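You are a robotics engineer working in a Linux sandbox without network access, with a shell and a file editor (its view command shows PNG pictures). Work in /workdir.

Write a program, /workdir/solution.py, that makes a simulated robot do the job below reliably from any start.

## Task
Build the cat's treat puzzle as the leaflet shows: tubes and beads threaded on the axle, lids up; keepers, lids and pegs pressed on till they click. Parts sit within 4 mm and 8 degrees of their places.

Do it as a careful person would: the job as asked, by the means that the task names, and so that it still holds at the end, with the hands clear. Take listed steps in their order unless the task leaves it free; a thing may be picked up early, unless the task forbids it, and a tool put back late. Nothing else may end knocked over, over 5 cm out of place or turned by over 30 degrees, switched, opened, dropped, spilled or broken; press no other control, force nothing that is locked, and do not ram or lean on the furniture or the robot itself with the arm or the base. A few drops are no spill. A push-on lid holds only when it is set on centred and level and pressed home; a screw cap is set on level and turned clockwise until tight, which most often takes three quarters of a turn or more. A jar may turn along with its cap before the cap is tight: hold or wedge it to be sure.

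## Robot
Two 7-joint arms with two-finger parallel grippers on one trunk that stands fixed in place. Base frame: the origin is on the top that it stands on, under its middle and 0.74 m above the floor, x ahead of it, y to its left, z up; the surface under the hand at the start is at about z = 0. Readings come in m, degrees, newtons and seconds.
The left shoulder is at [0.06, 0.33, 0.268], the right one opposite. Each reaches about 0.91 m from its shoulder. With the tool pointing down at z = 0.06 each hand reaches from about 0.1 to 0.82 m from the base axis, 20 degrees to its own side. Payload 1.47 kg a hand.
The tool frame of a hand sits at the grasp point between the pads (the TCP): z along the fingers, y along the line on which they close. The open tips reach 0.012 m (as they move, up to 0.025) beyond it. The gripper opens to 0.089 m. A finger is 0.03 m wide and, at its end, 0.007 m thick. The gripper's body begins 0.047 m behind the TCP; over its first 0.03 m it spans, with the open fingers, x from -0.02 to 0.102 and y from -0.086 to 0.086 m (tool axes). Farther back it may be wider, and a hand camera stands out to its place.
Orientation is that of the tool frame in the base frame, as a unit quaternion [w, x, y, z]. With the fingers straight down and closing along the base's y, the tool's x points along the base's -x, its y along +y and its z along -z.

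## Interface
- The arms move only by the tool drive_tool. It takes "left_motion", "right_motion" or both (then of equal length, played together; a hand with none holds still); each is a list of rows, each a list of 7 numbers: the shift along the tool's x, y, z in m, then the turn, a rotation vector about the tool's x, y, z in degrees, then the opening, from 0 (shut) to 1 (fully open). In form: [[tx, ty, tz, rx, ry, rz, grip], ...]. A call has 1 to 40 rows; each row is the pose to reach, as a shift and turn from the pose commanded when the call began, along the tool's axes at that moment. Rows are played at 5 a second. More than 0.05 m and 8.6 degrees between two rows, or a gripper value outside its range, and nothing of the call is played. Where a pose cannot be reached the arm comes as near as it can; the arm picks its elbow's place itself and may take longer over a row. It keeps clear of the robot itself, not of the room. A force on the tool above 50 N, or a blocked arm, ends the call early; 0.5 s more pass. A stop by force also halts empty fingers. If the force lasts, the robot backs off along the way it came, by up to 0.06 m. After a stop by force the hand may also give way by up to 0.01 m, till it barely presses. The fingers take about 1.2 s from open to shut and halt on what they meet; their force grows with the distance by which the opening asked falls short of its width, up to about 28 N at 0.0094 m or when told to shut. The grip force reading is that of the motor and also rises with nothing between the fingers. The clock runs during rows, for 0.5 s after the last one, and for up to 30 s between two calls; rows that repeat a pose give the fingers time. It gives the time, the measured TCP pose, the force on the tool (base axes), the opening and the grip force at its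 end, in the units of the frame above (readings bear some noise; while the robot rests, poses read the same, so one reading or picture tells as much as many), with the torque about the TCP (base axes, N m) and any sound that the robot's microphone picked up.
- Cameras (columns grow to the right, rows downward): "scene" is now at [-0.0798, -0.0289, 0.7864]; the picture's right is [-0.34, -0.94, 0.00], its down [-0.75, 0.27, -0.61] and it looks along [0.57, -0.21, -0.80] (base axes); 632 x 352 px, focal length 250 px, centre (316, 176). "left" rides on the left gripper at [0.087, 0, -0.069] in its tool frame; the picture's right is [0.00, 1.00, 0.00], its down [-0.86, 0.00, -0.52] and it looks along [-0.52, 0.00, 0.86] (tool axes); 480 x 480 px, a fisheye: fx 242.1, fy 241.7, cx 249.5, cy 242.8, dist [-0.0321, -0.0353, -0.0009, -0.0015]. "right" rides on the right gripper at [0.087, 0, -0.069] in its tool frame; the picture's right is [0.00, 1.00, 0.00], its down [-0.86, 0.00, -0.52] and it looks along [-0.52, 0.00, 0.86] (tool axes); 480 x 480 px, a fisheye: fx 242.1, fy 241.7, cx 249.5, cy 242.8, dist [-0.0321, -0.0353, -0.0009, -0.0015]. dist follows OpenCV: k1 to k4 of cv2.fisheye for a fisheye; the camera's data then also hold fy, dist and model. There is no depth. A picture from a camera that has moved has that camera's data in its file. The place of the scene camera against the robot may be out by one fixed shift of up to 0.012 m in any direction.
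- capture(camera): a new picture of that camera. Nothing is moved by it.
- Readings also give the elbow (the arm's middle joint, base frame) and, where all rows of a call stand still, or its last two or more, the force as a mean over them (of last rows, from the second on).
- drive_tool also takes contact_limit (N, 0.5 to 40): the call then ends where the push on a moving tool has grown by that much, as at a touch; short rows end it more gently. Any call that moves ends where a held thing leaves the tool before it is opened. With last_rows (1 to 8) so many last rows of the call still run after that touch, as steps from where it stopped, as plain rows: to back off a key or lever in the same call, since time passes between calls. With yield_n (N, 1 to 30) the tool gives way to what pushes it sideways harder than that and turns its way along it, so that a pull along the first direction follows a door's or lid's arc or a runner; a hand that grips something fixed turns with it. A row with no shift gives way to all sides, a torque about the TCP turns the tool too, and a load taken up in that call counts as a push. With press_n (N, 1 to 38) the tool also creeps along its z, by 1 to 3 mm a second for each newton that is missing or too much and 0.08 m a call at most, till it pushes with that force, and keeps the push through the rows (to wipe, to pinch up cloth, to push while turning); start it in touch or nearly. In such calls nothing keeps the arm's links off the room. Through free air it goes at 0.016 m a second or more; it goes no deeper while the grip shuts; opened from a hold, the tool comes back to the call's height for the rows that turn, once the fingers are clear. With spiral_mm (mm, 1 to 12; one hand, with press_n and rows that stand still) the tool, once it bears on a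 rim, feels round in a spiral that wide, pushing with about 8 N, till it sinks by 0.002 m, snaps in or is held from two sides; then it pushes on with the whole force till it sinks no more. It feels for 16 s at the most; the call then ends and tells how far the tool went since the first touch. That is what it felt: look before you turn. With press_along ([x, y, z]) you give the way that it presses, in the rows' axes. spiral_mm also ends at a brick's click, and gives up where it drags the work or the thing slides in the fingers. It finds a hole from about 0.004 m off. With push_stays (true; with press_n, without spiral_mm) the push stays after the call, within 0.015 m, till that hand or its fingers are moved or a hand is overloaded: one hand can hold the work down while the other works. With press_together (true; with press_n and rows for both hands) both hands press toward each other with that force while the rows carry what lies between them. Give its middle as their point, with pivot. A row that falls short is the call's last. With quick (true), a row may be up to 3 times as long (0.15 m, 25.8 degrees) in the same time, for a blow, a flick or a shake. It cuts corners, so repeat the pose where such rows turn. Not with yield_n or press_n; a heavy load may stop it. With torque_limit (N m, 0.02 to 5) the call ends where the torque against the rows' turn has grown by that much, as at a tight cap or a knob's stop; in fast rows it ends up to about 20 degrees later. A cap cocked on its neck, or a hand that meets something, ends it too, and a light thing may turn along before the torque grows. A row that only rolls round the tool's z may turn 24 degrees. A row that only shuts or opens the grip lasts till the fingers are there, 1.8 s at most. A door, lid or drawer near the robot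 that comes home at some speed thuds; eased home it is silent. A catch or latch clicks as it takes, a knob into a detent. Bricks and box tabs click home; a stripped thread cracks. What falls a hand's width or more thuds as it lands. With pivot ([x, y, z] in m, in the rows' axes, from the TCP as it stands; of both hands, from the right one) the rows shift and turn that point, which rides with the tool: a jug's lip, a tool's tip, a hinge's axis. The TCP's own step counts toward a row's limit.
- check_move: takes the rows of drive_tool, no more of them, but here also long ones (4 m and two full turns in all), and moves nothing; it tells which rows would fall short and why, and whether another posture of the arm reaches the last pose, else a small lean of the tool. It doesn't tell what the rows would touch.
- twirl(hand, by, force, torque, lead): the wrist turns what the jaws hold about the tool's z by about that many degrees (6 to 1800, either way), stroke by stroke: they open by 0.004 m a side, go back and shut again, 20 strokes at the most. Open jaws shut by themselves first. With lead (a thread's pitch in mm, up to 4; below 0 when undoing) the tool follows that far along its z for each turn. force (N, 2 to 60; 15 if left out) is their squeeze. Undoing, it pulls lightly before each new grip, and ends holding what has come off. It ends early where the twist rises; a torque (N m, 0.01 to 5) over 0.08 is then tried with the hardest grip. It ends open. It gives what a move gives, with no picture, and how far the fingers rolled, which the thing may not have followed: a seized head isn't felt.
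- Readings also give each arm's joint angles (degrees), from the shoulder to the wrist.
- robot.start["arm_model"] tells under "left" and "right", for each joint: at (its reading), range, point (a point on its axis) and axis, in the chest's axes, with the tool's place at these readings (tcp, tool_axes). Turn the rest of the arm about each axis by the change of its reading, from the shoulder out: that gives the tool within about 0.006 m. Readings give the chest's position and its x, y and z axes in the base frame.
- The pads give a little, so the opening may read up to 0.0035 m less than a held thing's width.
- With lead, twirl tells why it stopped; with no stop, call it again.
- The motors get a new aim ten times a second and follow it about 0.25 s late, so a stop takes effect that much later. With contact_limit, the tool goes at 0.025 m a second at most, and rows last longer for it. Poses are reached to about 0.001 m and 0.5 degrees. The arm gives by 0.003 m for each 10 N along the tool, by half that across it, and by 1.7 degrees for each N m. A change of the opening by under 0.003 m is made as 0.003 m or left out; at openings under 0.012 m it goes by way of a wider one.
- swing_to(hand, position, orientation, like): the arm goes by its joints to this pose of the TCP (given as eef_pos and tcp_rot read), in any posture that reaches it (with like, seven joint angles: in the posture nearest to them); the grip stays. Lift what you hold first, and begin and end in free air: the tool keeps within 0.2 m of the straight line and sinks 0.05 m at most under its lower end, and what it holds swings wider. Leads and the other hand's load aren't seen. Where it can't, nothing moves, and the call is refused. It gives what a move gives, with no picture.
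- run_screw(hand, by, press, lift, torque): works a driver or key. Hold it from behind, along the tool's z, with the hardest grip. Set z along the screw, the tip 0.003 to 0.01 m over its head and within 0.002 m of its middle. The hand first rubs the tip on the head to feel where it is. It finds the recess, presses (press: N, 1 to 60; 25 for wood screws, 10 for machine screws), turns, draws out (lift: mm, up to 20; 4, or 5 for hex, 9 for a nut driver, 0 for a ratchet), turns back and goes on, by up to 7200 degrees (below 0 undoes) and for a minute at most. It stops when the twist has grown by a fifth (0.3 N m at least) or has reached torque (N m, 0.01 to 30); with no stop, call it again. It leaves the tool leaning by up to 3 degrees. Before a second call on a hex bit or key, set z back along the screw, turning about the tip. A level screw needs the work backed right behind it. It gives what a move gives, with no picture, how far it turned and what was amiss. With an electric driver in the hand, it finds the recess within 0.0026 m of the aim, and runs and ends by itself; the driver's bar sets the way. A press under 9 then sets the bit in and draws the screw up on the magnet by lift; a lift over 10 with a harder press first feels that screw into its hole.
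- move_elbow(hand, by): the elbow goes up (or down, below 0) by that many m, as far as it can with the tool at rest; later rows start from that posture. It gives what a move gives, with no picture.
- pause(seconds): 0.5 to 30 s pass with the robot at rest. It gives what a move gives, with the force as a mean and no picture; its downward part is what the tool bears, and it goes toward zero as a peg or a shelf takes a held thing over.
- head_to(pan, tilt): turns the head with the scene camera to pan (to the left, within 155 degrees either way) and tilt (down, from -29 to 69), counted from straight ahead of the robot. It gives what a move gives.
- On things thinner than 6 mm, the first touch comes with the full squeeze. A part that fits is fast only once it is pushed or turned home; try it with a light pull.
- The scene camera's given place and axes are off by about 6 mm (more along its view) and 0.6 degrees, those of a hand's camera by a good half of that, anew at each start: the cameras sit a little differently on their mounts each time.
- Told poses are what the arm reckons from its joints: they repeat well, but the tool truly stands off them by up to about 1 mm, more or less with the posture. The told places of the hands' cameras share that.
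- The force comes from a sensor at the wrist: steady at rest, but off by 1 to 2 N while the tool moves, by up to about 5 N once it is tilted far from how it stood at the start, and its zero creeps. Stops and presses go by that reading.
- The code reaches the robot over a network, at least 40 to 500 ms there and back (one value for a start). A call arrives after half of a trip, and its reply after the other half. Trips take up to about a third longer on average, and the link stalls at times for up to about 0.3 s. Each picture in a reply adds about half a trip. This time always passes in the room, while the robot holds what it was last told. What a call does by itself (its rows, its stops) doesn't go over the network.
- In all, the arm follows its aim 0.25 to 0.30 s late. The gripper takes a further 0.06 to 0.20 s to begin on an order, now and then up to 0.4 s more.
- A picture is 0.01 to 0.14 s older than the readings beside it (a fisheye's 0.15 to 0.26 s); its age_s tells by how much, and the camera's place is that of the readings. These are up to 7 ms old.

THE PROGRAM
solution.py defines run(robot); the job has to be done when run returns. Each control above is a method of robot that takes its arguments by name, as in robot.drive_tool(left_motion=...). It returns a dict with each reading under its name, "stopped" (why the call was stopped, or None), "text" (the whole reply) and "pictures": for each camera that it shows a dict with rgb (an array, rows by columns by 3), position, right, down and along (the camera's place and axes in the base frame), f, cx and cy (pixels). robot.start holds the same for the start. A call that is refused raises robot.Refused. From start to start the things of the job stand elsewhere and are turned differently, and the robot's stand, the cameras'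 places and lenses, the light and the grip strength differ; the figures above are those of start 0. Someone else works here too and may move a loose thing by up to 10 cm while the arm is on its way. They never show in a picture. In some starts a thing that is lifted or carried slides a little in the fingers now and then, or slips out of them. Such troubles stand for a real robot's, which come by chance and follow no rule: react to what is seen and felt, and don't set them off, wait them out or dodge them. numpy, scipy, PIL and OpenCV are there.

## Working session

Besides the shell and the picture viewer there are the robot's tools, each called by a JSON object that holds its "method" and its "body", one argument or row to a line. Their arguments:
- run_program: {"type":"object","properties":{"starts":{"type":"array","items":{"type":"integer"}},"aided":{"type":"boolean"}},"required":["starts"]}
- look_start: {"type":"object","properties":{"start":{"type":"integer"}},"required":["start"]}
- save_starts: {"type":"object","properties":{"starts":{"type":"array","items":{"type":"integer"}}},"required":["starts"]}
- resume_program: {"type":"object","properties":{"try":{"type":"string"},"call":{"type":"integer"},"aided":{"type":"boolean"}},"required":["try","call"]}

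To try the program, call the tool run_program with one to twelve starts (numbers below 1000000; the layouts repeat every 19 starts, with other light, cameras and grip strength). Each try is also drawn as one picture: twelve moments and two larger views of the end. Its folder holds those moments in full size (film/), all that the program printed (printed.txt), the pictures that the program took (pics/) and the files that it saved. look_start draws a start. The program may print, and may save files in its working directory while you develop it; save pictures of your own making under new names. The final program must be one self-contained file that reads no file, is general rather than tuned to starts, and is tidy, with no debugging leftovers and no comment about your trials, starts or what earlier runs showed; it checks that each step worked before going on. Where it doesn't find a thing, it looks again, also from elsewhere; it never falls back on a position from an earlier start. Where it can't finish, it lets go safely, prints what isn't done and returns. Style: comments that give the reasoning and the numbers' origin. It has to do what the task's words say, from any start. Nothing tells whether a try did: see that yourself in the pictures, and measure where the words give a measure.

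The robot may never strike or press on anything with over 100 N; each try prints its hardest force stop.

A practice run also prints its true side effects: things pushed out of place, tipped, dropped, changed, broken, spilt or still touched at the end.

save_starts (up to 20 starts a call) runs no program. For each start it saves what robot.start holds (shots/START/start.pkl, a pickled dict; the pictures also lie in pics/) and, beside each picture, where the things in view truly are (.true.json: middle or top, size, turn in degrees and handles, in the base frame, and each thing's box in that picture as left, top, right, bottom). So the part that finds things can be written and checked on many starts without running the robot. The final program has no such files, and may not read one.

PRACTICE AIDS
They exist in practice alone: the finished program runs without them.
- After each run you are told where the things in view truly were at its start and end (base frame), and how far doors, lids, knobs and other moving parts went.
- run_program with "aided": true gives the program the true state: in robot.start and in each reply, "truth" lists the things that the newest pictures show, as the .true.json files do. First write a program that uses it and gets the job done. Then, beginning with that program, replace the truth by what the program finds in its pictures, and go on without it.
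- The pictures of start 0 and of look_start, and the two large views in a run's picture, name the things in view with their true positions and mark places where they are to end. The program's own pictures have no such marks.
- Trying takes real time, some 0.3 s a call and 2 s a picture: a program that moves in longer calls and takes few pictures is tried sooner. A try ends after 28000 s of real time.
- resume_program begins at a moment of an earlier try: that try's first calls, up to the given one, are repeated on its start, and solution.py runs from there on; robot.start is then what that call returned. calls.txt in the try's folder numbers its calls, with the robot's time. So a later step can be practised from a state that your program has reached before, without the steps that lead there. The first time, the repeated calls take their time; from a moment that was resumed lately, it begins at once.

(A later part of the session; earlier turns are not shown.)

View /workdir/v/a.png

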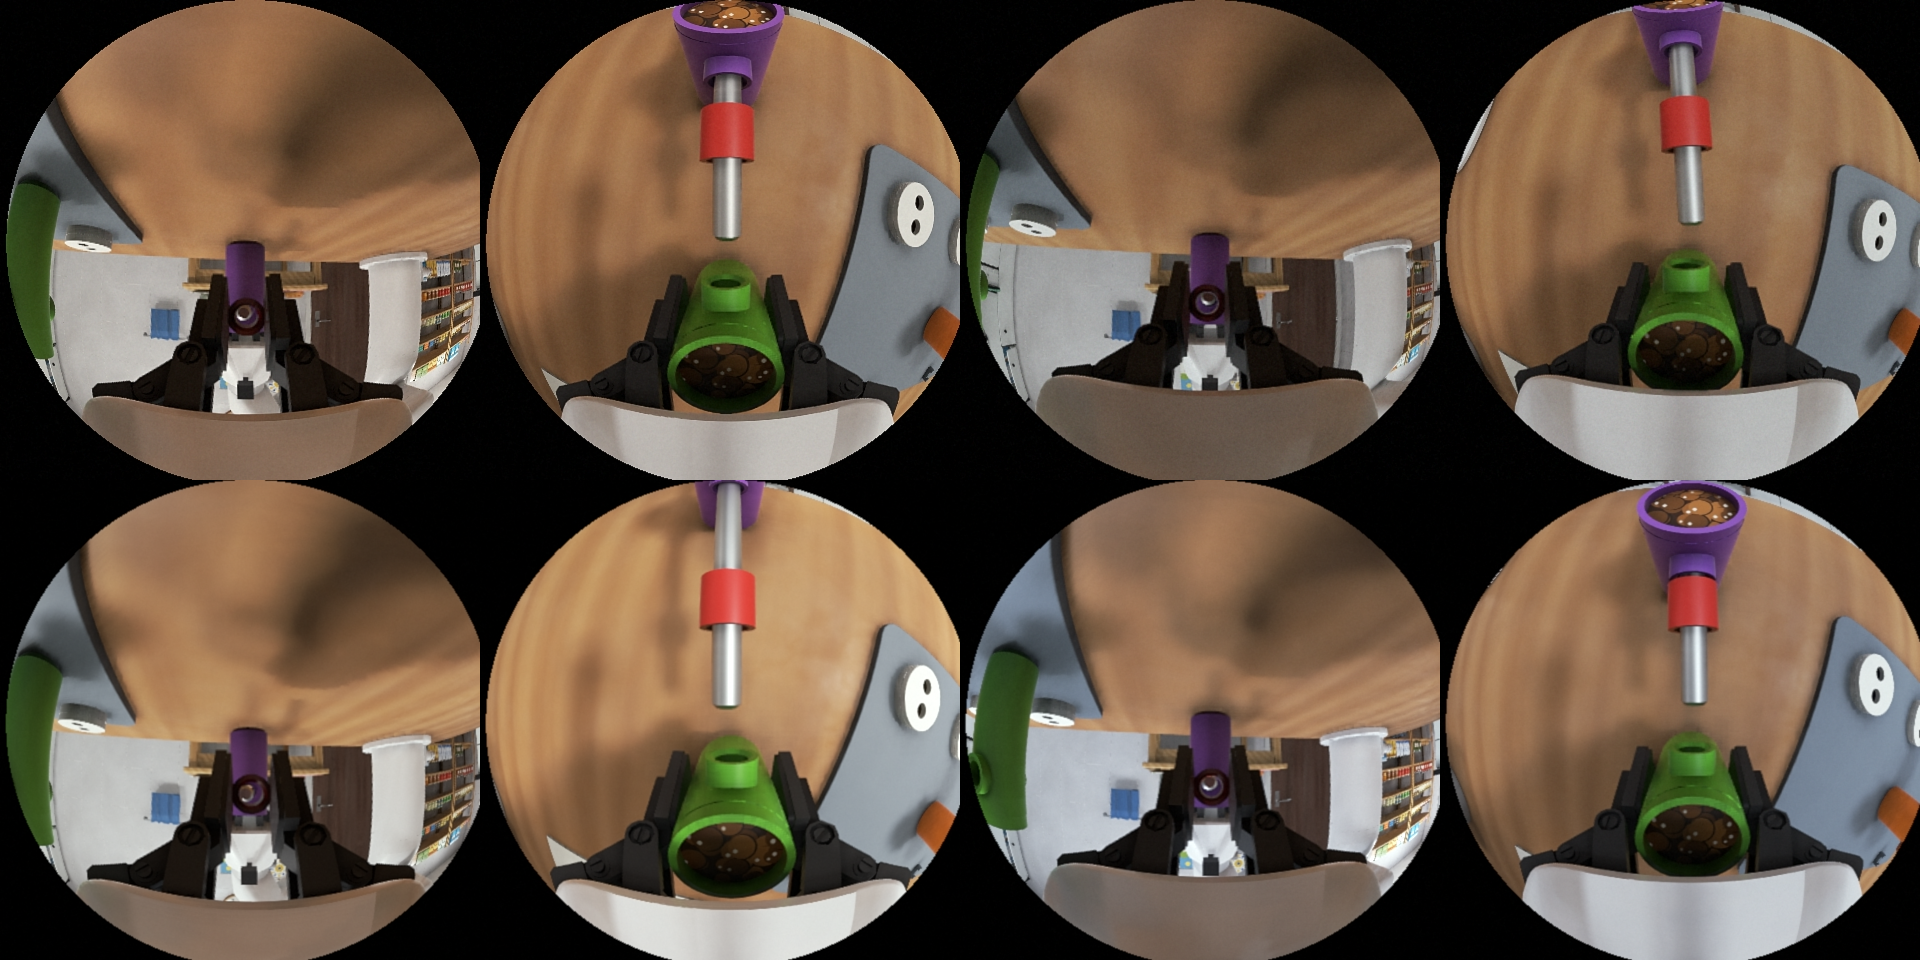

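```bash
cd /workdir/dev; wc -l *.py; cat mk.sh; cat core.py
```

```text
   374 core.py
   243 core_old.py
    94 dbg.py
    13 e1.py
    33 e2.py
    35 e3.py
    28 e4.py
   114 e5.py
     4 ed.py
    58 fake.py
     4 hook.py
   647 job.py
    25 kin.py
    39 lib0.py
    13 mont.py
   198 motion.py
   103 parts.py
     8 t1.py
    28 t2.py
     6 t20.py
     9 t21.py
    24 t22.py
    11 t23.py
    27 t24.py
    21 t25.py
    10 t26.py
    11 t27.py
    15 t28.py
    24 t29.py
    23 t3.py
    23 t4.py
    20 t5.py
     7 t6.py
    17 t7.py
    27 t8.py
    16 t9.py
    74 vis.py
     7 x.py
  2433 total
#!/bin/bash
# mk.sh [extra files]: dev build
cd /workdir/dev; cat core.py parts.py motion.py job.py dbg.py "$@" > ../solution.py; python -m py_compile ../solution.py && python -m pyflakes ../solution.py 2>/dev/null | head; wc -l ../solution.py
import numpy as np
import cv2
from scipy.spatial import ConvexHull
from scipy.spatial.transform import Rotation

MM = 0.001
X, Y, Z = np.eye(3)


# ---------------------------------------------------------------- geometry

def turn(axis, degrees):
    return Rotation.from_rotvec(np.asarray(axis) * np.radians(degrees)).as_matrix()


def nearest_rotation(m):
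    u, _, v = np.linalg.svd(m)
    return u @ v


def wrap(degrees, period=360.0):
    return (degrees + period / 2) % period - period / 2


def unit(v):
    return v / np.linalg.norm(v, axis=-1, keepdims=True)


class Pose:
    """A rigid placement. a * b composes two; a * points places points."""

    def __init__(self, p=(0, 0, 0), R=np.eye(3)):
        self.p, self.R = np.array(p, float), np.array(R, float)

    def __mul__(self, other):
        if isinstance(other, Pose):
            return Pose(self.p + self.R @ other.p, self.R @ other.R)
        return np.asarray(other, float) @ self.R.T + self.p

    def inverse(self):
        return Pose(-self.R.T @ self.p, self.R.T)

    def shifted(self, by):
        return Pose(self.p + by, self.R)

    def nudged(self, six):
        """Shifted and turned (rotation vector, radians) in its own axes."""
        return self * Pose(six[:3], Rotation.from_rotvec(six[3:]).as_matrix())

    @property
    def yaw(self):
        return np.degrees(np.arctan2(self.R[1, 0], self.R[0, 0]))

    @property
    def tilt(self):
        return np.degrees(np.arccos(np.clip(self.R[2, 2], -1, 1)))


def standing(p, yaw=0.0):
    return Pose(p, turn(Z, yaw))


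class Solid:
    """A convex piece of a part, from its corner points in mm."""

    def __init__(self, corners):
        self.corners = np.array(corners, float) * MM
        hull = ConvexHull(self.corners)
        self.faces = hull.equations
        self.planes = np.unique(self.faces.round(7), axis=0)
        edges = [(i, j, *np.delete(hull.simplices[i], k))
                 for i, beside in enumerate(hull.neighbors) for k, j in enumerate(beside)
                 if i < j and self.faces[i, :3] @ self.faces[j, :3] < 0.99999]
        self.edges = np.array(edges)
        self.skin = np.vstack([np.linspace(a, b, int(np.linalg.norm(b - a) / 0.006) + 2)
                               for a, b in self.corners[self.edges[:, 2:]]])

    def rim(self, eye, spacing):
        """Points on the outline as seen from eye, and the way out of it at each."""
        facing = self.faces[:, :3] @ eye + self.faces[:, 3] > 0
        edges = self.edges[facing[self.edges[:, 0]] != facing[self.edges[:, 1]]]
        a, b = self.corners[edges[:, 2]], self.corners[edges[:, 3]]
        out = unit(np.cross(a - eye, b - a))
        out *= np.sign(((a - self.corners.mean(0)) * out).sum(1))[:, None]
        length = np.linalg.norm(b - a, axis=1)
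        end = np.cumsum(length)
        at = np.arange(spacing / 2, length.sum(), spacing)
        i = np.searchsorted(end, at)
        return b[i] + (a - b)[i] * ((end[i] - at) / length[i])[:, None], out[i]

    def blocks(self, eye, points, reach=np.inf):
        """Which lines of sight from eye through points meet the solid (reach 1: before the point)."""
        height = self.planes[:, :3] @ eye + self.planes[:, 3]
        rate = (points - eye) @ self.planes[:, :3].T + 1e-12
        t = -height / rate
        enter = np.where(rate < 0, t, 0).max(1, initial=0)
        leave = np.where(rate > 0, t, reach).min(1, initial=reach)
        return enter < leave

    def distance(self, points):
        """How far the points lie outside the solid, at least; below 0 inside it."""
        return (points @ self.planes[:, :3].T + self.planes[:, 3]).max(-1)


def box(x, y, z):
    return Solid([(a, b, c) for a in x for b in y for c in z])


def lathe(profile, axis=2, at=(0, 0, 0)):
    """A round solid from (place along the axis, radius) pairs."""
    a = np.radians(np.arange(0, 360, 10))
    rings = np.vstack([np.c_[r * np.cos(a), r * np.sin(a), np.full(len(a), h)] for h, r in profile])
    return Solid(np.roll(rings, axis - 2, axis=1) + at)


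def slab(x, y, profile):
    """A plate with rounded corners, centred at plus and minus x and y, from (height, radius) pairs."""
    a = np.radians(np.linspace(0, 90, 10))
    return Solid([(i * (x + r * c), j * (y + r * s), h)
                  for c, s in zip(np.cos(a), np.sin(a)) for i in (-1, 1) for j in (-1, 1) for h, r in profile])


# ---------------------------------------------------------------- pictures

TCP_FROM_CAMERA = np.array([0, 0.039, 0.104])


class View:
    """A hand camera's fisheye picture. The camera is placed by the TCP's reading, from which its told place
    strays by a millimetre or two with the posture; mount corrects for how it sits on the hand."""

    def __init__(self, picture, hand, mount):
        self.rgb = picture["rgb"].astype(np.float32)
        axes = nearest_rotation(np.array([picture["right"], picture["down"], picture["along"]]).T)
        self.hand, self.told = hand, Pose(hand.p - axes @ TCP_FROM_CAMERA, axes)
        self.focal = np.array([picture["f"], picture["fy"]])
        self.centre = np.array([picture["cx"], picture["cy"]])
        self.lens = np.r_[picture["dist"][::-1], 1.0]
        self.mount = mount
        self.screens = []

    @property
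    def eye(self):
        return self.told.nudged(self.mount)

    def project(self, points, eye=None):
        q = (eye or self.eye).inverse() * points
        side = np.hypot(q[..., 0], q[..., 1]) + 1e-12
        angle = np.minimum(np.arctan2(side, q[..., 2]), 1.4)
        return q[..., :2] * (angle * np.polyval(self.lens, angle ** 2) / side)[..., None] * self.focal + self.centre

    def rays(self, pixels):
        q = (np.asarray(pixels, float) - self.centre) / self.focal
        bent = np.hypot(q[..., 0], q[..., 1]) + 1e-12
        angle = bent
        for _ in range(10):
            angle = bent / np.polyval(self.lens, np.minimum(angle, 1.4) ** 2)
        return np.concatenate([q * (np.sin(angle) / bent)[..., None], np.cos(angle)[..., None]], -1) @ self.eye.R.T

    def at_height(self, pixels, z):
        rays, eye = self.rays(pixels), self.eye.p
        return eye + rays * ((z - eye[2]) / np.minimum(rays[..., 2], -1e-3))[..., None]

    def sample(self, pixels):
        p = pixels.astype(np.float32).reshape(len(pixels), -1, 2)
        return cv2.remap(self.rgb, p[..., 0], p[..., 1], cv2.INTER_LINEAR).reshape(*pixels.shape[:-1], 3)

    def shows(self, points, patch):
        """Which points lie inside the picture's circle, and not behind the hand or a part of another kind."""
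        eye = self.eye
        pixels = self.project(points, eye)
        shown = (np.linalg.norm(pixels - self.centre, axis=1) < 232) & (abs(pixels - 239.5) < 235).all(1)
        for solids, pose, patches in self.screens:
            back = pose.inverse()
            for solid in () if patch in patches else solids:
                shown &= ~solid.blocks(back * eye.p, back * points, 1.0)
        return shown


def hsv(rgb):
    h = cv2.cvtColor(rgb.reshape(-1, 1, 3) / np.float32(255), cv2.COLOR_RGB2HSV).reshape(rgb.shape)
    return h[..., 0], h[..., 1], h[..., 2]


def ramp(x, low, high):
    return np.clip((x - low) / (high - low), 0, 1)


def tint(hue, spread, pale, deep):
    """A soft test for a colour: hue within spread degrees, saturation from pale (0) to deep (1), not black."""
    def test(rgb):
        h, s, v = hsv(rgb)
        return ramp(abs(wrap(h - hue)), spread + 5, spread - 5) * ramp(s, pale, deep) * ramp(v, 0.05, 0.11)
    return test


def whiteness(rgb):
    """Rises by 1 from the grey mat to white plastic, which is about 1.7 times as bright in any light."""
    return np.log(np.maximum(rgb.min(-1), 50)) / np.log(1.7)


def pinkness(rgb):
    """Red and blue against green, which a warm or cold light hardly changes."""
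    r, g, b = np.moveaxis(rgb + 5, -1, 0)
    return ramp(np.log(r * b / g ** 2), -0.15, 0.45)


def orangeness(rgb):
    """Orange plastic has the hue of the wooden top, but is deeper and brighter: twice as much of both together."""
    h, s, v = hsv(rgb)
    return ramp(abs(wrap(h - 25)), 20, 10) * np.log(np.maximum(s * s * v / 0.08, 1)) / 0.8


def darkness(rgb):
    return -np.log(np.maximum(rgb.max(-1), 15))


def greyness(rgb):
    """Rises by about 1 from the wooden top to steel, whatever the colour of the light."""
    return np.log((rgb[..., 2] + 10) / (rgb[..., 0] + 10)) / 0.6


class Patch:
    """Solids that stand out in a picture by a colour. Their outline is trusted only above the height lit
    and where the solids in covers don't hide it."""

    def __init__(self, solids, colour, lit=-np.inf, covers=()):
        self.solids, self.colour, self.lit, self.covers = solids, colour, lit * MM, covers
        self.corners = np.vstack([solid.corners for solid in solids])
        self.middle = (self.corners.min(0) + self.corners.max(0)) / 2

    def outline(self, view, pose):
        """Points of the outline in the part's frame, their pixels and the outward normals there."""
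        eye = pose.inverse() * view.eye.p
        spacing = 2.5 * np.linalg.norm(eye - self.middle) / view.focal[0]
        points, outs = [], []
        for solid in self.solids:
            p, out = solid.rim(eye, spacing)
            free = p[:, 2] > self.lit
            for other in self.solids:
                if other is not solid:
                    free &= ~other.blocks(eye, p + out * spacing * 0.4)
            for other in self.covers:
                free &= ~other.blocks(eye, p, 1.0)
            points.append(p[free])
            outs.append(out[free])
        points, outs = np.vstack(points), np.vstack(outs)
        shown = view.shows(pose * points, self)
        points, outs = points[shown], outs[shown]
        pixels = view.project(pose * points)
        along = view.project(pose * (points + 1e-4 * unit(np.cross(points - eye, outs)))) - pixels
        normals = unit(along[:, ::-1] * (1, -1))
        normals *= np.sign(((view.project(pose * (points + 1e-4 * outs)) - pixels) * normals).sum(1))[:, None]
        return points, pixels, normals

    def edges(self, view, pose, reach):
        """Where the picture shows the outline, searched reach pixels to either side of the model's."""
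        points, pixels, normals = self.outline(view, pose)
        if not len(points):
            return points, pixels, normals, 0
        steps = np.arange(-reach - 4, reach + 4.1, 0.5)
        line = pixels[:, None] + normals[:, None] * steps[:, None]
        aside = normals[:, None, ::-1] * (0.8, -0.8)
        strip = (view.sample(line - aside) + view.sample(line) + view.sample(line + aside)) / 3
        window = np.lib.stride_tricks.sliding_window_view
        own = window(self.colour(strip), 17, axis=1)
        colours = window(strip, 17, axis=1)
        change = np.linalg.norm(colours[..., 5:8].mean(-1) - colours[..., 9:12].mean(-1), axis=-1)
        drop = own[..., 3:7].mean(-1) - own[..., 10:14].mean(-1)
        merit = drop * np.sqrt(change) * (1 - 0.4 * (steps[8:-8] / reach) ** 2)
        rows, best = np.arange(len(points)), merit.argmax(1)
        # Blur mixes the colours of both sides; the edge lies where the mix is even.
        profile = colours[rows, best]
        inner, outer = profile[..., 3:6].mean(-1), profile[..., 11:14].mean(-1)
        span = inner - outer
        share = ((profile[..., 5:12] - outer[..., None]) * span[..., None]).sum(1) / ((span ** 2).sum(1)[:, None] + 1)
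        offset = steps[8:-8][best] + 0.5 * np.clip(share, -0.2, 1.2).sum(1) - 1.75
        seen = (drop[rows, best] > 0.3) & (np.linalg.norm(span, axis=1) > 12)
        return points[seen], (pixels + normals * offset[:, None])[seen], normals[seen], len(points)


def fit(arrange, count, reaches):
    """Lay outlines on the pictures' edges. arrange(u) gives (patch, view, pose) triples for count unknowns,
    each scaled so that 1 is a likely error. Returns u and the share of the outlines that then lies on edges."""
    u = np.zeros(count)
    for reach in reaches:
        found = [patch.edges(view, pose, reach) for patch, view, pose in arrange(u)]

        def misses(u):
            return np.concatenate([((view.project(pose * points) - pixels) * normals).sum(1)
                                   for (_, view, pose), (points, pixels, normals, _) in zip(arrange(u), found)])
        for _ in range(4):
            miss = misses(u)
            rates = np.array([misses(u + 1e-3 * e) - miss for e in np.eye(count)]) / 1e-3
            weighted = rates / (1 + (4 * miss / reach) ** 2)
            # Errors of 0.3 px that run alike along an edge: all points together count as some 30.
            doubt = 0.3 ** 2 * max(len(miss) / 30, 1)
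            u = u - np.linalg.solve(weighted @ rates.T + doubt * np.eye(count), weighted @ miss + doubt * u)
    return u, (abs(misses(u)) < 1).sum() / max(sum(edges[3] for edges in found), 12)


def refine(patches, views, pose, slack, frame=None, reaches=(7, 3, 2)):
    """The pose that fits best and how well. slack: likely errors in mm and degrees along and about
    the axes of frame, by default the room's axes at the part's middle."""
    frame = frame or Pose(pose * patches[0].middle)
    ways = np.diag(np.r_[np.multiply(slack[:3], MM), np.radians(slack[3:])])[np.flatnonzero(slack)]
    within = frame.inverse() * pose

    def placed(u):
        return frame.nudged(u @ ways) * within

    def arrange(u):
        there = placed(u)
        return [(patch, view, there) for view in views for patch in patches]
    u, match = fit(arrange, len(ways), reaches)
    return placed(u), match


def search(patch, views, around, radius, shapes, count):
    """The count likeliest places within radius of around. shapes are poses at x = y = 0 to be tried.
    A place is likely where the part's colour fills its level cuts and stops outside them on all four sides."""
    size = np.linalg.norm(np.ptp(patch.corners, axis=0))
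    cell = np.clip(size / 50, 0.0015, 0.003)

    def grid(half, z):
        line = np.arange(-round(half / cell), round(half / cell) + 1) * cell
        return np.stack(np.broadcast_arrays(line[:, None], line, z), -1)
    middle = np.r_[around[:2], 0]
    places = grid(radius + size / 2, 0) + middle
    layers, best, choice = {}, np.full(places.shape[:2], -np.inf), np.zeros(places.shape[:2], int)
    for k, shape in enumerate(shapes):
        heights = (shape * np.maximum(patch.corners, (-1, -1, patch.lit)))[:, 2]
        contrasts = []
        for z in np.unique((heights.min() + np.ptp(heights) * np.array([0.2, 0.5, 0.8])).round(3)):
            if z not in layers:
                layers[z] = np.min([patch.colour(view.sample(view.project(places + z * Z))) for view in views], 0)
            cut = grid(size / 2 + 3 * cell, z)
            inside = np.any([solid.distance(shape.inverse() * cut) < 0 for solid in patch.solids], 0).astype(np.uint8)
            if inside.any():
                beside = cv2.dilate(inside, np.ones((5, 5))) > inside
                level = cut[..., :2] @ turn(Z, shape.yaw)[:2, :2]
                a, b = np.moveaxis(level / (abs(level[inside > 0]).max(0) + cell), -1, 0)
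                sides = [beside & side for side in (a >= abs(b), -a >= abs(b), b > abs(a), -b > abs(a))]
                contrasts.append([cv2.filter2D(layers[z], -1, inside / inside.sum() - side / max(side.sum(), 1))
                                  for side in sides])
        score = 1 - np.exp(-3 * np.mean(contrasts, 0)).mean(0)
        choice[score > best] = k
        best = np.maximum(best, score)
    peaks = (best == cv2.dilate(best, np.ones((9, 9)))) & (best > 0.1) & (np.linalg.norm(places - middle, axis=-1) < radius)
    order = np.argsort(-best[peaks])[:count]
    return [shapes[k].shifted(p) for k, p in zip(choice[peaks][order], places[peaks][order])]


def trace(views, around, radius, yaws, cell):
    """The axle by its highlight, a bright line 235 mm long at the height of around.
    Returns its pose and how well the line shows (about 1 for the axle)."""
    length, flank = int(0.235 / cell) | 1, round(0.0075 / cell)
    along = np.arange(-round(radius / cell) - length // 2, round(radius / cell) + length // 2 + 1) * cell
    across = np.arange(-round(radius / cell) - flank, round(radius / cell) + flank + 1) * cell
    level = np.stack(np.broadcast_arrays(along, across[:, None], 0.0), -1)
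    best = None, -np.inf
    for yaw in yaws:
        places = standing(around, yaw) * level
        ridges = []
        for view in views:
            bright = cv2.blur(whiteness(view.sample(view.project(places))), (3, int(0.004 / cell) | 1))
            ridges.append(bright[flank:-flank] - np.maximum(bright[2 * flank:], bright[:-2 * flank]))
        # The cap keeps the brightest stretch from outvoting the dimmer ends; the near end, to be gripped, counts most.
        ridge = np.tanh(np.maximum(np.min(ridges, 0), 0) / 0.35)
        score = cv2.filter2D(ridge, -1, np.linspace(1.3, 0.7, length)[None] / length)[:, length // 2:-(length // 2)]
        i, j = np.unravel_index(score.argmax(), score.shape)
        if score[i, j] > best[1]:
            best = standing(places[i + flank, j + length // 2], yaw), score[i, j]
    return best[0], min(best[1] / 0.7, 1.5)
```

```bash
cd /workdir/dev; cat parts.py
```

```text
# ---------------------------------------------------------------- the kit
# Sizes in mm, as measured on the parts. A part's origin is the middle of its foot, z up; the fingers close along y.

TOP, MAT, PLATE_TOP = 0.0, 0.008, 0.015
WOOD, TEAL = tint(26, 20, 0.15, 0.3), tint(175, 22, 0.12, 0.28)


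class Part:
    """A kind of part. It looks the same when turned by period degrees (0: by any angle). The fingers hold it
    width wide, with the TCP at pinch (or as low as their tips allow) and the hand at one of the pitches."""

    def __init__(self, name, solids, patches, width=0, pinch=(0, 0, 0), pitches=(0, -15, -30), period=180):
        self.name, self.solids, self.patches, self.period = name, solids, patches, period
        self.width, self.pinch, self.pitches = width * MM, np.array(pinch) * MM, pitches
        skin = np.vstack([solid.skin for solid in solids])
        self.skin = skin[np.unique((skin / 0.004).round(), axis=0, return_index=True)[1]]
        self.height = skin[:, 2].max()

    def find(self, views, around, radius, count):
        """Standing parts of this kind in pictures from two sides: poses and matches, the best first."""
        yaws = range(0, self.period or 1, 15)
        found = []
        for guess in search(self.patches[0], views, around, radius, [standing(MAT * Z, yaw) for yaw in yaws], count):
            tries = [refine(self.patches, views, standing(guess.p, guess.yaw + by), (4, 4, 5, 0, 0, 20 if self.period else 0))
                     for by in range(0, self.period or 1, 20)]
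            pose = max(tries, key=lambda fitted: fitted[1])[0]
            found.append(refine(self.patches, views, standing([*pose.p[:2], self.ground(views, pose)], pose.yaw),
                                (3, 3, 0, 0, 0, 20 if self.period else 0), reaches=(4, 2)))
        return sorted(found, key=lambda fitted: -fitted[1])

    def ground(self, views, pose):
        """The height of what lies under it, told by the colour close around it."""
        a = np.radians(np.arange(0, 360, 10))
        ring = np.c_[np.cos(a), np.sin(a), 0 * a] * (np.linalg.norm((self.skin @ pose.R.T)[:, :2], axis=1).max() + 0.005)
        colours = []
        for view in views:
            hidden = [solid.blocks(pose.inverse() * view.eye.p, ring @ pose.R) for solid in self.solids]
            colours += list(view.sample(view.project(ring + (*pose.p[:2], MAT)))[~np.any(hidden, 0)])
        return TOP if WOOD(np.array(colours)).mean() > 0.7 else PLATE_TOP if TEAL(np.array(colours)).mean() > 0.5 else MAT

    def check(self, view, pose):
        """A standing part's pose and match in a picture from close by."""
        return refine(self.patches, [view], pose, (4, 4, 0, 0, 0, 4 if self.period else 0), reaches=(9, 4, 2))

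    def floor(self, pose):
        """The height of what it stands on."""
        return (pose * self.skin)[:, 2].min()


class Rod(Part):
    """The axle. Its origin is its middle, which its cradles hold 15 mm above the mat."""

    def find(self, views, around, radius, count):
        found = []
        for z in (MAT + 0.015, MAT + 0.005, TOP + 0.005):
            pose, _ = trace(views, [*around[:2], z], radius, np.arange(-90, 90, 2.0), 0.003)
            found.append(trace(views, pose.p, 0.015, pose.yaw + np.arange(-2, 2.1, 0.4), 0.001))
        return sorted(found, key=lambda fitted: -fitted[1])

    def check(self, view, pose):
        return trace([view], pose.p, 0.012, pose.yaw + np.arange(-2, 2.1, 0.25), 0.0007)

    def floor(self, pose):
        return min(pose.p[2] - 0.005, MAT)


def disc(axis, at, radius):
    return lathe([(0, radius), (0.1, radius)], axis, at)


def plain(name, solids, colour, **grip):
    return Part(name, solids, [Patch(solids, colour)], **grip)


def tube(name, colour):
    """x runs along the hubs."""
    solids = [lathe([(0, 18.5), (3, 19.7), (88, 19.8)]), lathe([(-28, 8.8), (28, 8.8)], 0, HUB / MM)]
    return plain(name + " tube", solids, colour, width=40, pinch=(0, 0, 56))


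HUB = np.array([0, 0, 65.3]) * MM
PLATE = slab(120, 70, [(0, 30), (13.6, 30), (15, 28.6)])
BASE = Part("base", [PLATE] + [box((x - 12, x + 12), (26, 74), (15, 41)) for x in (-115.5, 115.5)],
            [Patch([PLATE], TEAL, lit=13.5)])
POST = box((-20, 20), (-8, 8), (0, 128))
UPRIGHT = Part("upright", [POST], [Patch([POST], whiteness, lit=8)], width=16, pinch=(0, 0, 100))
KEEPER = plain("keeper", [box((-11.3, 11.3), (-23.3, 23.3), (0, 14.5))], tint(224, 20, 0.32, 0.48), width=47)
LID = Part("lid", [lathe([(0, 23), (13, 23)])],
           [Patch([lathe([(11.8, 23), (13, 23)])], whiteness),
            Patch([disc(2, (x, 0, 13), 4.6) for x in (-8.7, 8.7)], darkness)], width=46)
PEG = plain("peg", [lathe([(0, 9.85), (12, 10.45), (30, 9.5), (44, 6.4)])], tint(49, 13, 0.42, 0.58), width=21, period=0)
BEAD = plain("bead", [lathe([(0, 9.2), (19, 9.2)])], tint(1, 12, 0.28, 0.44),
             width=18.4, pinch=(-7, 0, 0), pitches=(-45,), period=0)
CUP = plain("cup", [lathe([(0, 21.2), (6, 21.2)]), lathe([(6, 21.2), (34.5, 28)])], pinkness,
            width=55.5, pinch=(0, 0, 31), period=0)
ORANGE = tube("orange", orangeness)
GREEN = tube("green", tint(95, 28, 0.28, 0.44))
PURPLE = tube("purple", tint(284, 25, 0.1, 0.35))
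# The axle's flanks mirror the wood, so it looks a little thinner than it is. Only its free half is over the top.
AXLE = Rod("axle", [lathe([(-117.5, 5), (117.5, 5)], 0)], [Patch([lathe([(0, 4.7), (117.5, 4.7)], 0)], greyness)],
           width=10, pinch=(-117.5, 0, 0), pitches=(-30,))
```

```bash
cd /workdir/dev; cat motion.py
```

```text
# ---------------------------------------------------------------- the hands

FULL_OPENING = 0.0887
DOWN = np.diag([1.0, -1.0, -1.0])
# The hand camera's place and line of sight in the tool's frame; pitched by OVERHEAD it looks straight down.
CAMERA, SIGHT, OVERHEAD = np.array([0.087, 0, -0.069]), unit(np.array([-0.52, 0, 0.855])), -31


class Mishap(Exception):
    """Something went wrong that another attempt may put right."""


def tool(p, yaw, pitch=0.0):
    """A hand pointing down, its camera side towards yaw; pitch leans the fingers away from the camera."""
    return Pose(p, turn(Z, yaw) @ turn(Y, pitch) @ DOWN)


def looking(at, distance, yaw, pitch=OVERHEAD):
    R = tool(at, yaw, pitch).R
    return Pose(at - R @ (SIGHT * distance + CAMERA), R)


def heading(pose):
    """The yaw of tool(), read from the line on which the fingers close."""
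    return np.degrees(np.arctan2(pose.R[0, 1], -pose.R[1, 1]))


def fingertips(opening):
    """The fingers' four end corners. They swing on links 55 mm long: 12 mm beyond the TCP when open, 24 when shut."""
    reach = np.sqrt(0.055 ** 2 - (opening / 2 - 0.0089) ** 2) - 0.030
    return np.array([(x, y * opening / 2, reach) for x in (-0.015, 0.015) for y in (-1, 1)])


def hand_shape(opening):
    """Body, fingers and knuckles in the tool's frame, a little larger than they look from the camera."""
    inner, end = opening / 2 / MM + 1.2, fingertips(opening)[0, 2] / MM
    solids = [box((-25, 35), (-70, 70), (-75, -49))]
    for side in (-1, 1):
        solids.append(Solid([(x, side * (inner + y), end + z) for x in (-17, 17)
                             for y, z in ((0, 1), (7, 1), (12, -20), (15, -45), (0, -60))]))
        solids.append(Solid([(x, side * y, z) for x in (-19, 19)
                             for y, z in ((inner, end - 36), (inner + 18, end - 36), (inner + 42, -50), (5, -55))]))
    return solids


OPEN_FINGERS = Patch([box((-13.6, 15.3), (side * 44.35, side * 52), (-26, 10)) for side in (-1, 1)], darkness, lit=-10)
CAMERA_AND_WRIST = [box((35, 102), (-30, 30), (-110, -47)), box((-30, 35), (-55, 55), (-110, -75)),
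                    lathe([(-240, 48), (-110, 48)])]


class Hand:
    def __init__(self, robot, side, rest):
        self.robot, self.side, self.rest = robot, side, rest
        self.model = robot.start["arm_model"][side]
        self.chest = np.array(robot.start["chest position"])
        self.shoulder = self.chest + self.model["point"][1]
        self.mount = np.zeros(6)
        self.load, self.in_hand = None, None
        self.read(robot.start)
        self.opening = min(self.width, FULL_OPENING)
        self.aim = self.pose

    def read(self, reply):
        w, *xyz = reply[self.side + "_tcp_rot"]
        self.pose = Pose(reply[self.side + "_eef_pos"], Rotation.from_quat([*xyz, w]).as_matrix())
        self.force = np.array(reply[self.side + "_wrist_force"])
        self.width = reply[self.side + "_gripper_width"]
        self.elbow = np.array(reply[self.side + "_elbow"])
        self.reply = reply
        if self.load:
            self.load.pose = self.pose * self.in_hand
            # The pads give by up to 3.5 mm, so only a narrower reading means that the part is gone.
            if self.width < self.load.part.width - 0.006 or "left the tool" in (reply["stopped"] or ""):
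                lost, self.load = self.load, None
                lost.known = False
                raise Mishap(f"the {lost.part.name} slipped out of the fingers")
        return reply

    def calm(self):
        """The arm creeps on after a move, and a picture is up to 0.26 s older than the place it is given."""
        self.read(self.robot.pause(seconds=0.7))

    def picture(self):
        view = View(self.robot.capture(camera=self.side)["pictures"][self.side], self.pose, self.mount)
        view.screens.append((hand_shape(self.width), self.pose, [OPEN_FINGERS]))
        return view

    def kinematics(self, joints):
        """The tool's pose, and each joint's point and axis, at these joint angles."""
        chain, points, axes = Pose(self.chest), [], []
        for point, axis, by in zip(self.model["point"], self.model["axis"], joints - self.model["at"]):
            points.append(chain * point)
            axes.append(chain.R @ axis)
            spin = turn(unit(np.array(axis)), by)
            chain = chain * Pose(point - spin @ point, spin)
        hand = Pose(self.model["tcp"], nearest_rotation(np.array(self.model["tool_axes"]).T))
        return chain * hand, np.array(points), np.array(axes)

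    def elbow_up(self, goal):
        """Joint angles for goal with the elbow high (third joint straight), and how far they miss it."""
        joints = np.array([0.0, 10, 0, 90, 0, 80, 0])
        low, high = np.array(self.model["range"]).T
        moving = [0, 1, 3, 4, 5, 6]
        for _ in range(60):
            pose, points, axes = self.kinematics(joints)
            miss = np.r_[goal.p - pose.p, 0.3 * Rotation.from_matrix(goal.R @ pose.R.T).as_rotvec()]
            if np.linalg.norm(miss) < 1e-4:
                break
            rates = np.r_[np.cross(axes, pose.p - points).T, 0.3 * axes.T][:, moving]
            step = np.linalg.solve(rates.T @ rates + 2e-4 * np.eye(6), rates.T @ miss)
            joints[moving] += np.degrees(step) * min(1, 0.3 / abs(step).max())
            joints = np.clip(joints, low, high)
        return joints, np.linalg.norm(miss)

    def reaches(self, goal):
        """With 15 mm to spare, and short of the ends of the elbow's and the wrist's ranges."""
        joints, miss = self.elbow_up(goal.shifted(0.015 * unit((goal.p - self.shoulder) * (1, 1, 0))))
        return miss < 5e-4 and joints[3] < 170 and abs(joints[6]) < 160

    def nearest(self, pose):
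        """pose, drawn towards the middle of the arm's range until it is in reach."""
        for _ in range(20):
            if self.reaches(pose):
                break
            pose = pose.shifted(0.02 * unit((self.shoulder + 0.4 * X - pose.p) * (1, 1, 0)))
        return pose

    def bearing(self, pose):
        """The heading, counted so that it never jumps within the wrist's range."""
        x, y, _ = pose.p - self.shoulder
        arm = np.degrees(np.arctan2(y, x))
        return arm + wrap(heading(pose) - arm)

    def path(self, start, goal, step):
        """Poses on a straight line. The hand turns about the vertical, which keeps a load upright. Where its pitch
        changes anyway, it rolls about itself instead, which keeps the wrist from swinging out of reach."""
        by = self.bearing(goal) - self.bearing(start)
        lean = Rotation.from_matrix(goal.R @ start.R.T @ turn(Z, -by)).as_rotvec(degrees=True)
        if np.linalg.norm(lean) < 10:
            def turned(k):
                return turn(Z, by * (k - 1)) @ turn(lean, k) @ turn(Z, by) @ start.R
        else:
            lean = Rotation.from_matrix(goal.R @ turn(Z, by) @ start.R.T).as_rotvec(degrees=True)

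            def turned(k):
                return turn(lean, k) @ start.R @ turn(Z, -by * k)
        swept = Rotation.from_matrix([turned(k + 0.01) @ turned(k).T for k in (0, 0.5, 1)]).magnitude().max() / 0.01
        count = int(max(1, np.ceil(np.linalg.norm(goal.p - start.p) / step), np.ceil(np.degrees(swept) / 8)))
        return [Pose(start.p + (goal.p - start.p) * k, turned(k)) for k in np.arange(1, count + 1) / count]

    def drive(self, poses, **options):
        rows = [self.aim.inverse() * pose for pose in poses]
        rows = [[*row.p, *Rotation.from_matrix(row.R).as_rotvec(degrees=True), self.opening / FULL_OPENING] for row in rows]
        self.aim = poses[-1]
        return self.read(self.robot.drive_tool(**{self.side + "_motion": np.array(rows).tolist()}, **options))

    def move(self, *goals, step=None):
        """Through free air. Each goal is held for a row, so that the lagging arm doesn't cut the corner."""
        step = step or (0.03 if self.load else 0.045)
        poses = [self.pose]
        for goal in goals:
            poses += self.path(poses[-1], goal, step) + [goal]
        self.aim = self.pose
        for first in range(1, len(poses), 40):
            if self.drive(poses[first:first + 40])["stopped"]:
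                raise Mishap(f"the {self.side} arm was stopped on its way")
        if np.linalg.norm(self.pose.p - goals[-1].p) > 0.006:
            raise Mishap(f"the {self.side} arm fell short")

    def touch(self, goal, step=0.003):
        """Slowly towards goal. Returns how far short of it the hand met something."""
        self.aim = self.pose
        way = unit(goal.p - self.pose.p)
        self.drive(self.path(self.pose, goal, max(step, np.linalg.norm(goal.p - self.pose.p) / 38)) + [goal], contact_limit=4)
        self.aim = self.pose
        return (goal.p - self.pose.p) @ way

    def steer(self, aim):
        """A step in touch with something, where the arm stays behind its aim. The last rows give a mean force."""
        return self.drive(self.path(self.aim, aim, 0.004) + [aim] * 2)

    def grip(self, opening):
        self.opening = opening
        self.drive([self.aim] * 2)

    def swing(self, goal):
        x, y, z, w = Rotation.from_matrix(goal.R).as_quat()
        self.read(self.robot.swing_to(hand=self.side, position=goal.p.tolist(), orientation=[w, x, y, z],
                                      like=self.elbow_up(goal)[0].tolist()))
        self.aim = self.pose

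    def raise_elbow(self):
        """Left to itself the elbow sinks sideways, which makes the arm soft and brings it near the easel."""
        sunk = self.kinematics(self.elbow_up(self.pose)[0])[1][3, 2] - self.elbow[2]
        if sunk > 0.02:
            self.read(self.robot.move_elbow(hand=self.side, by=float(sunk)))
```

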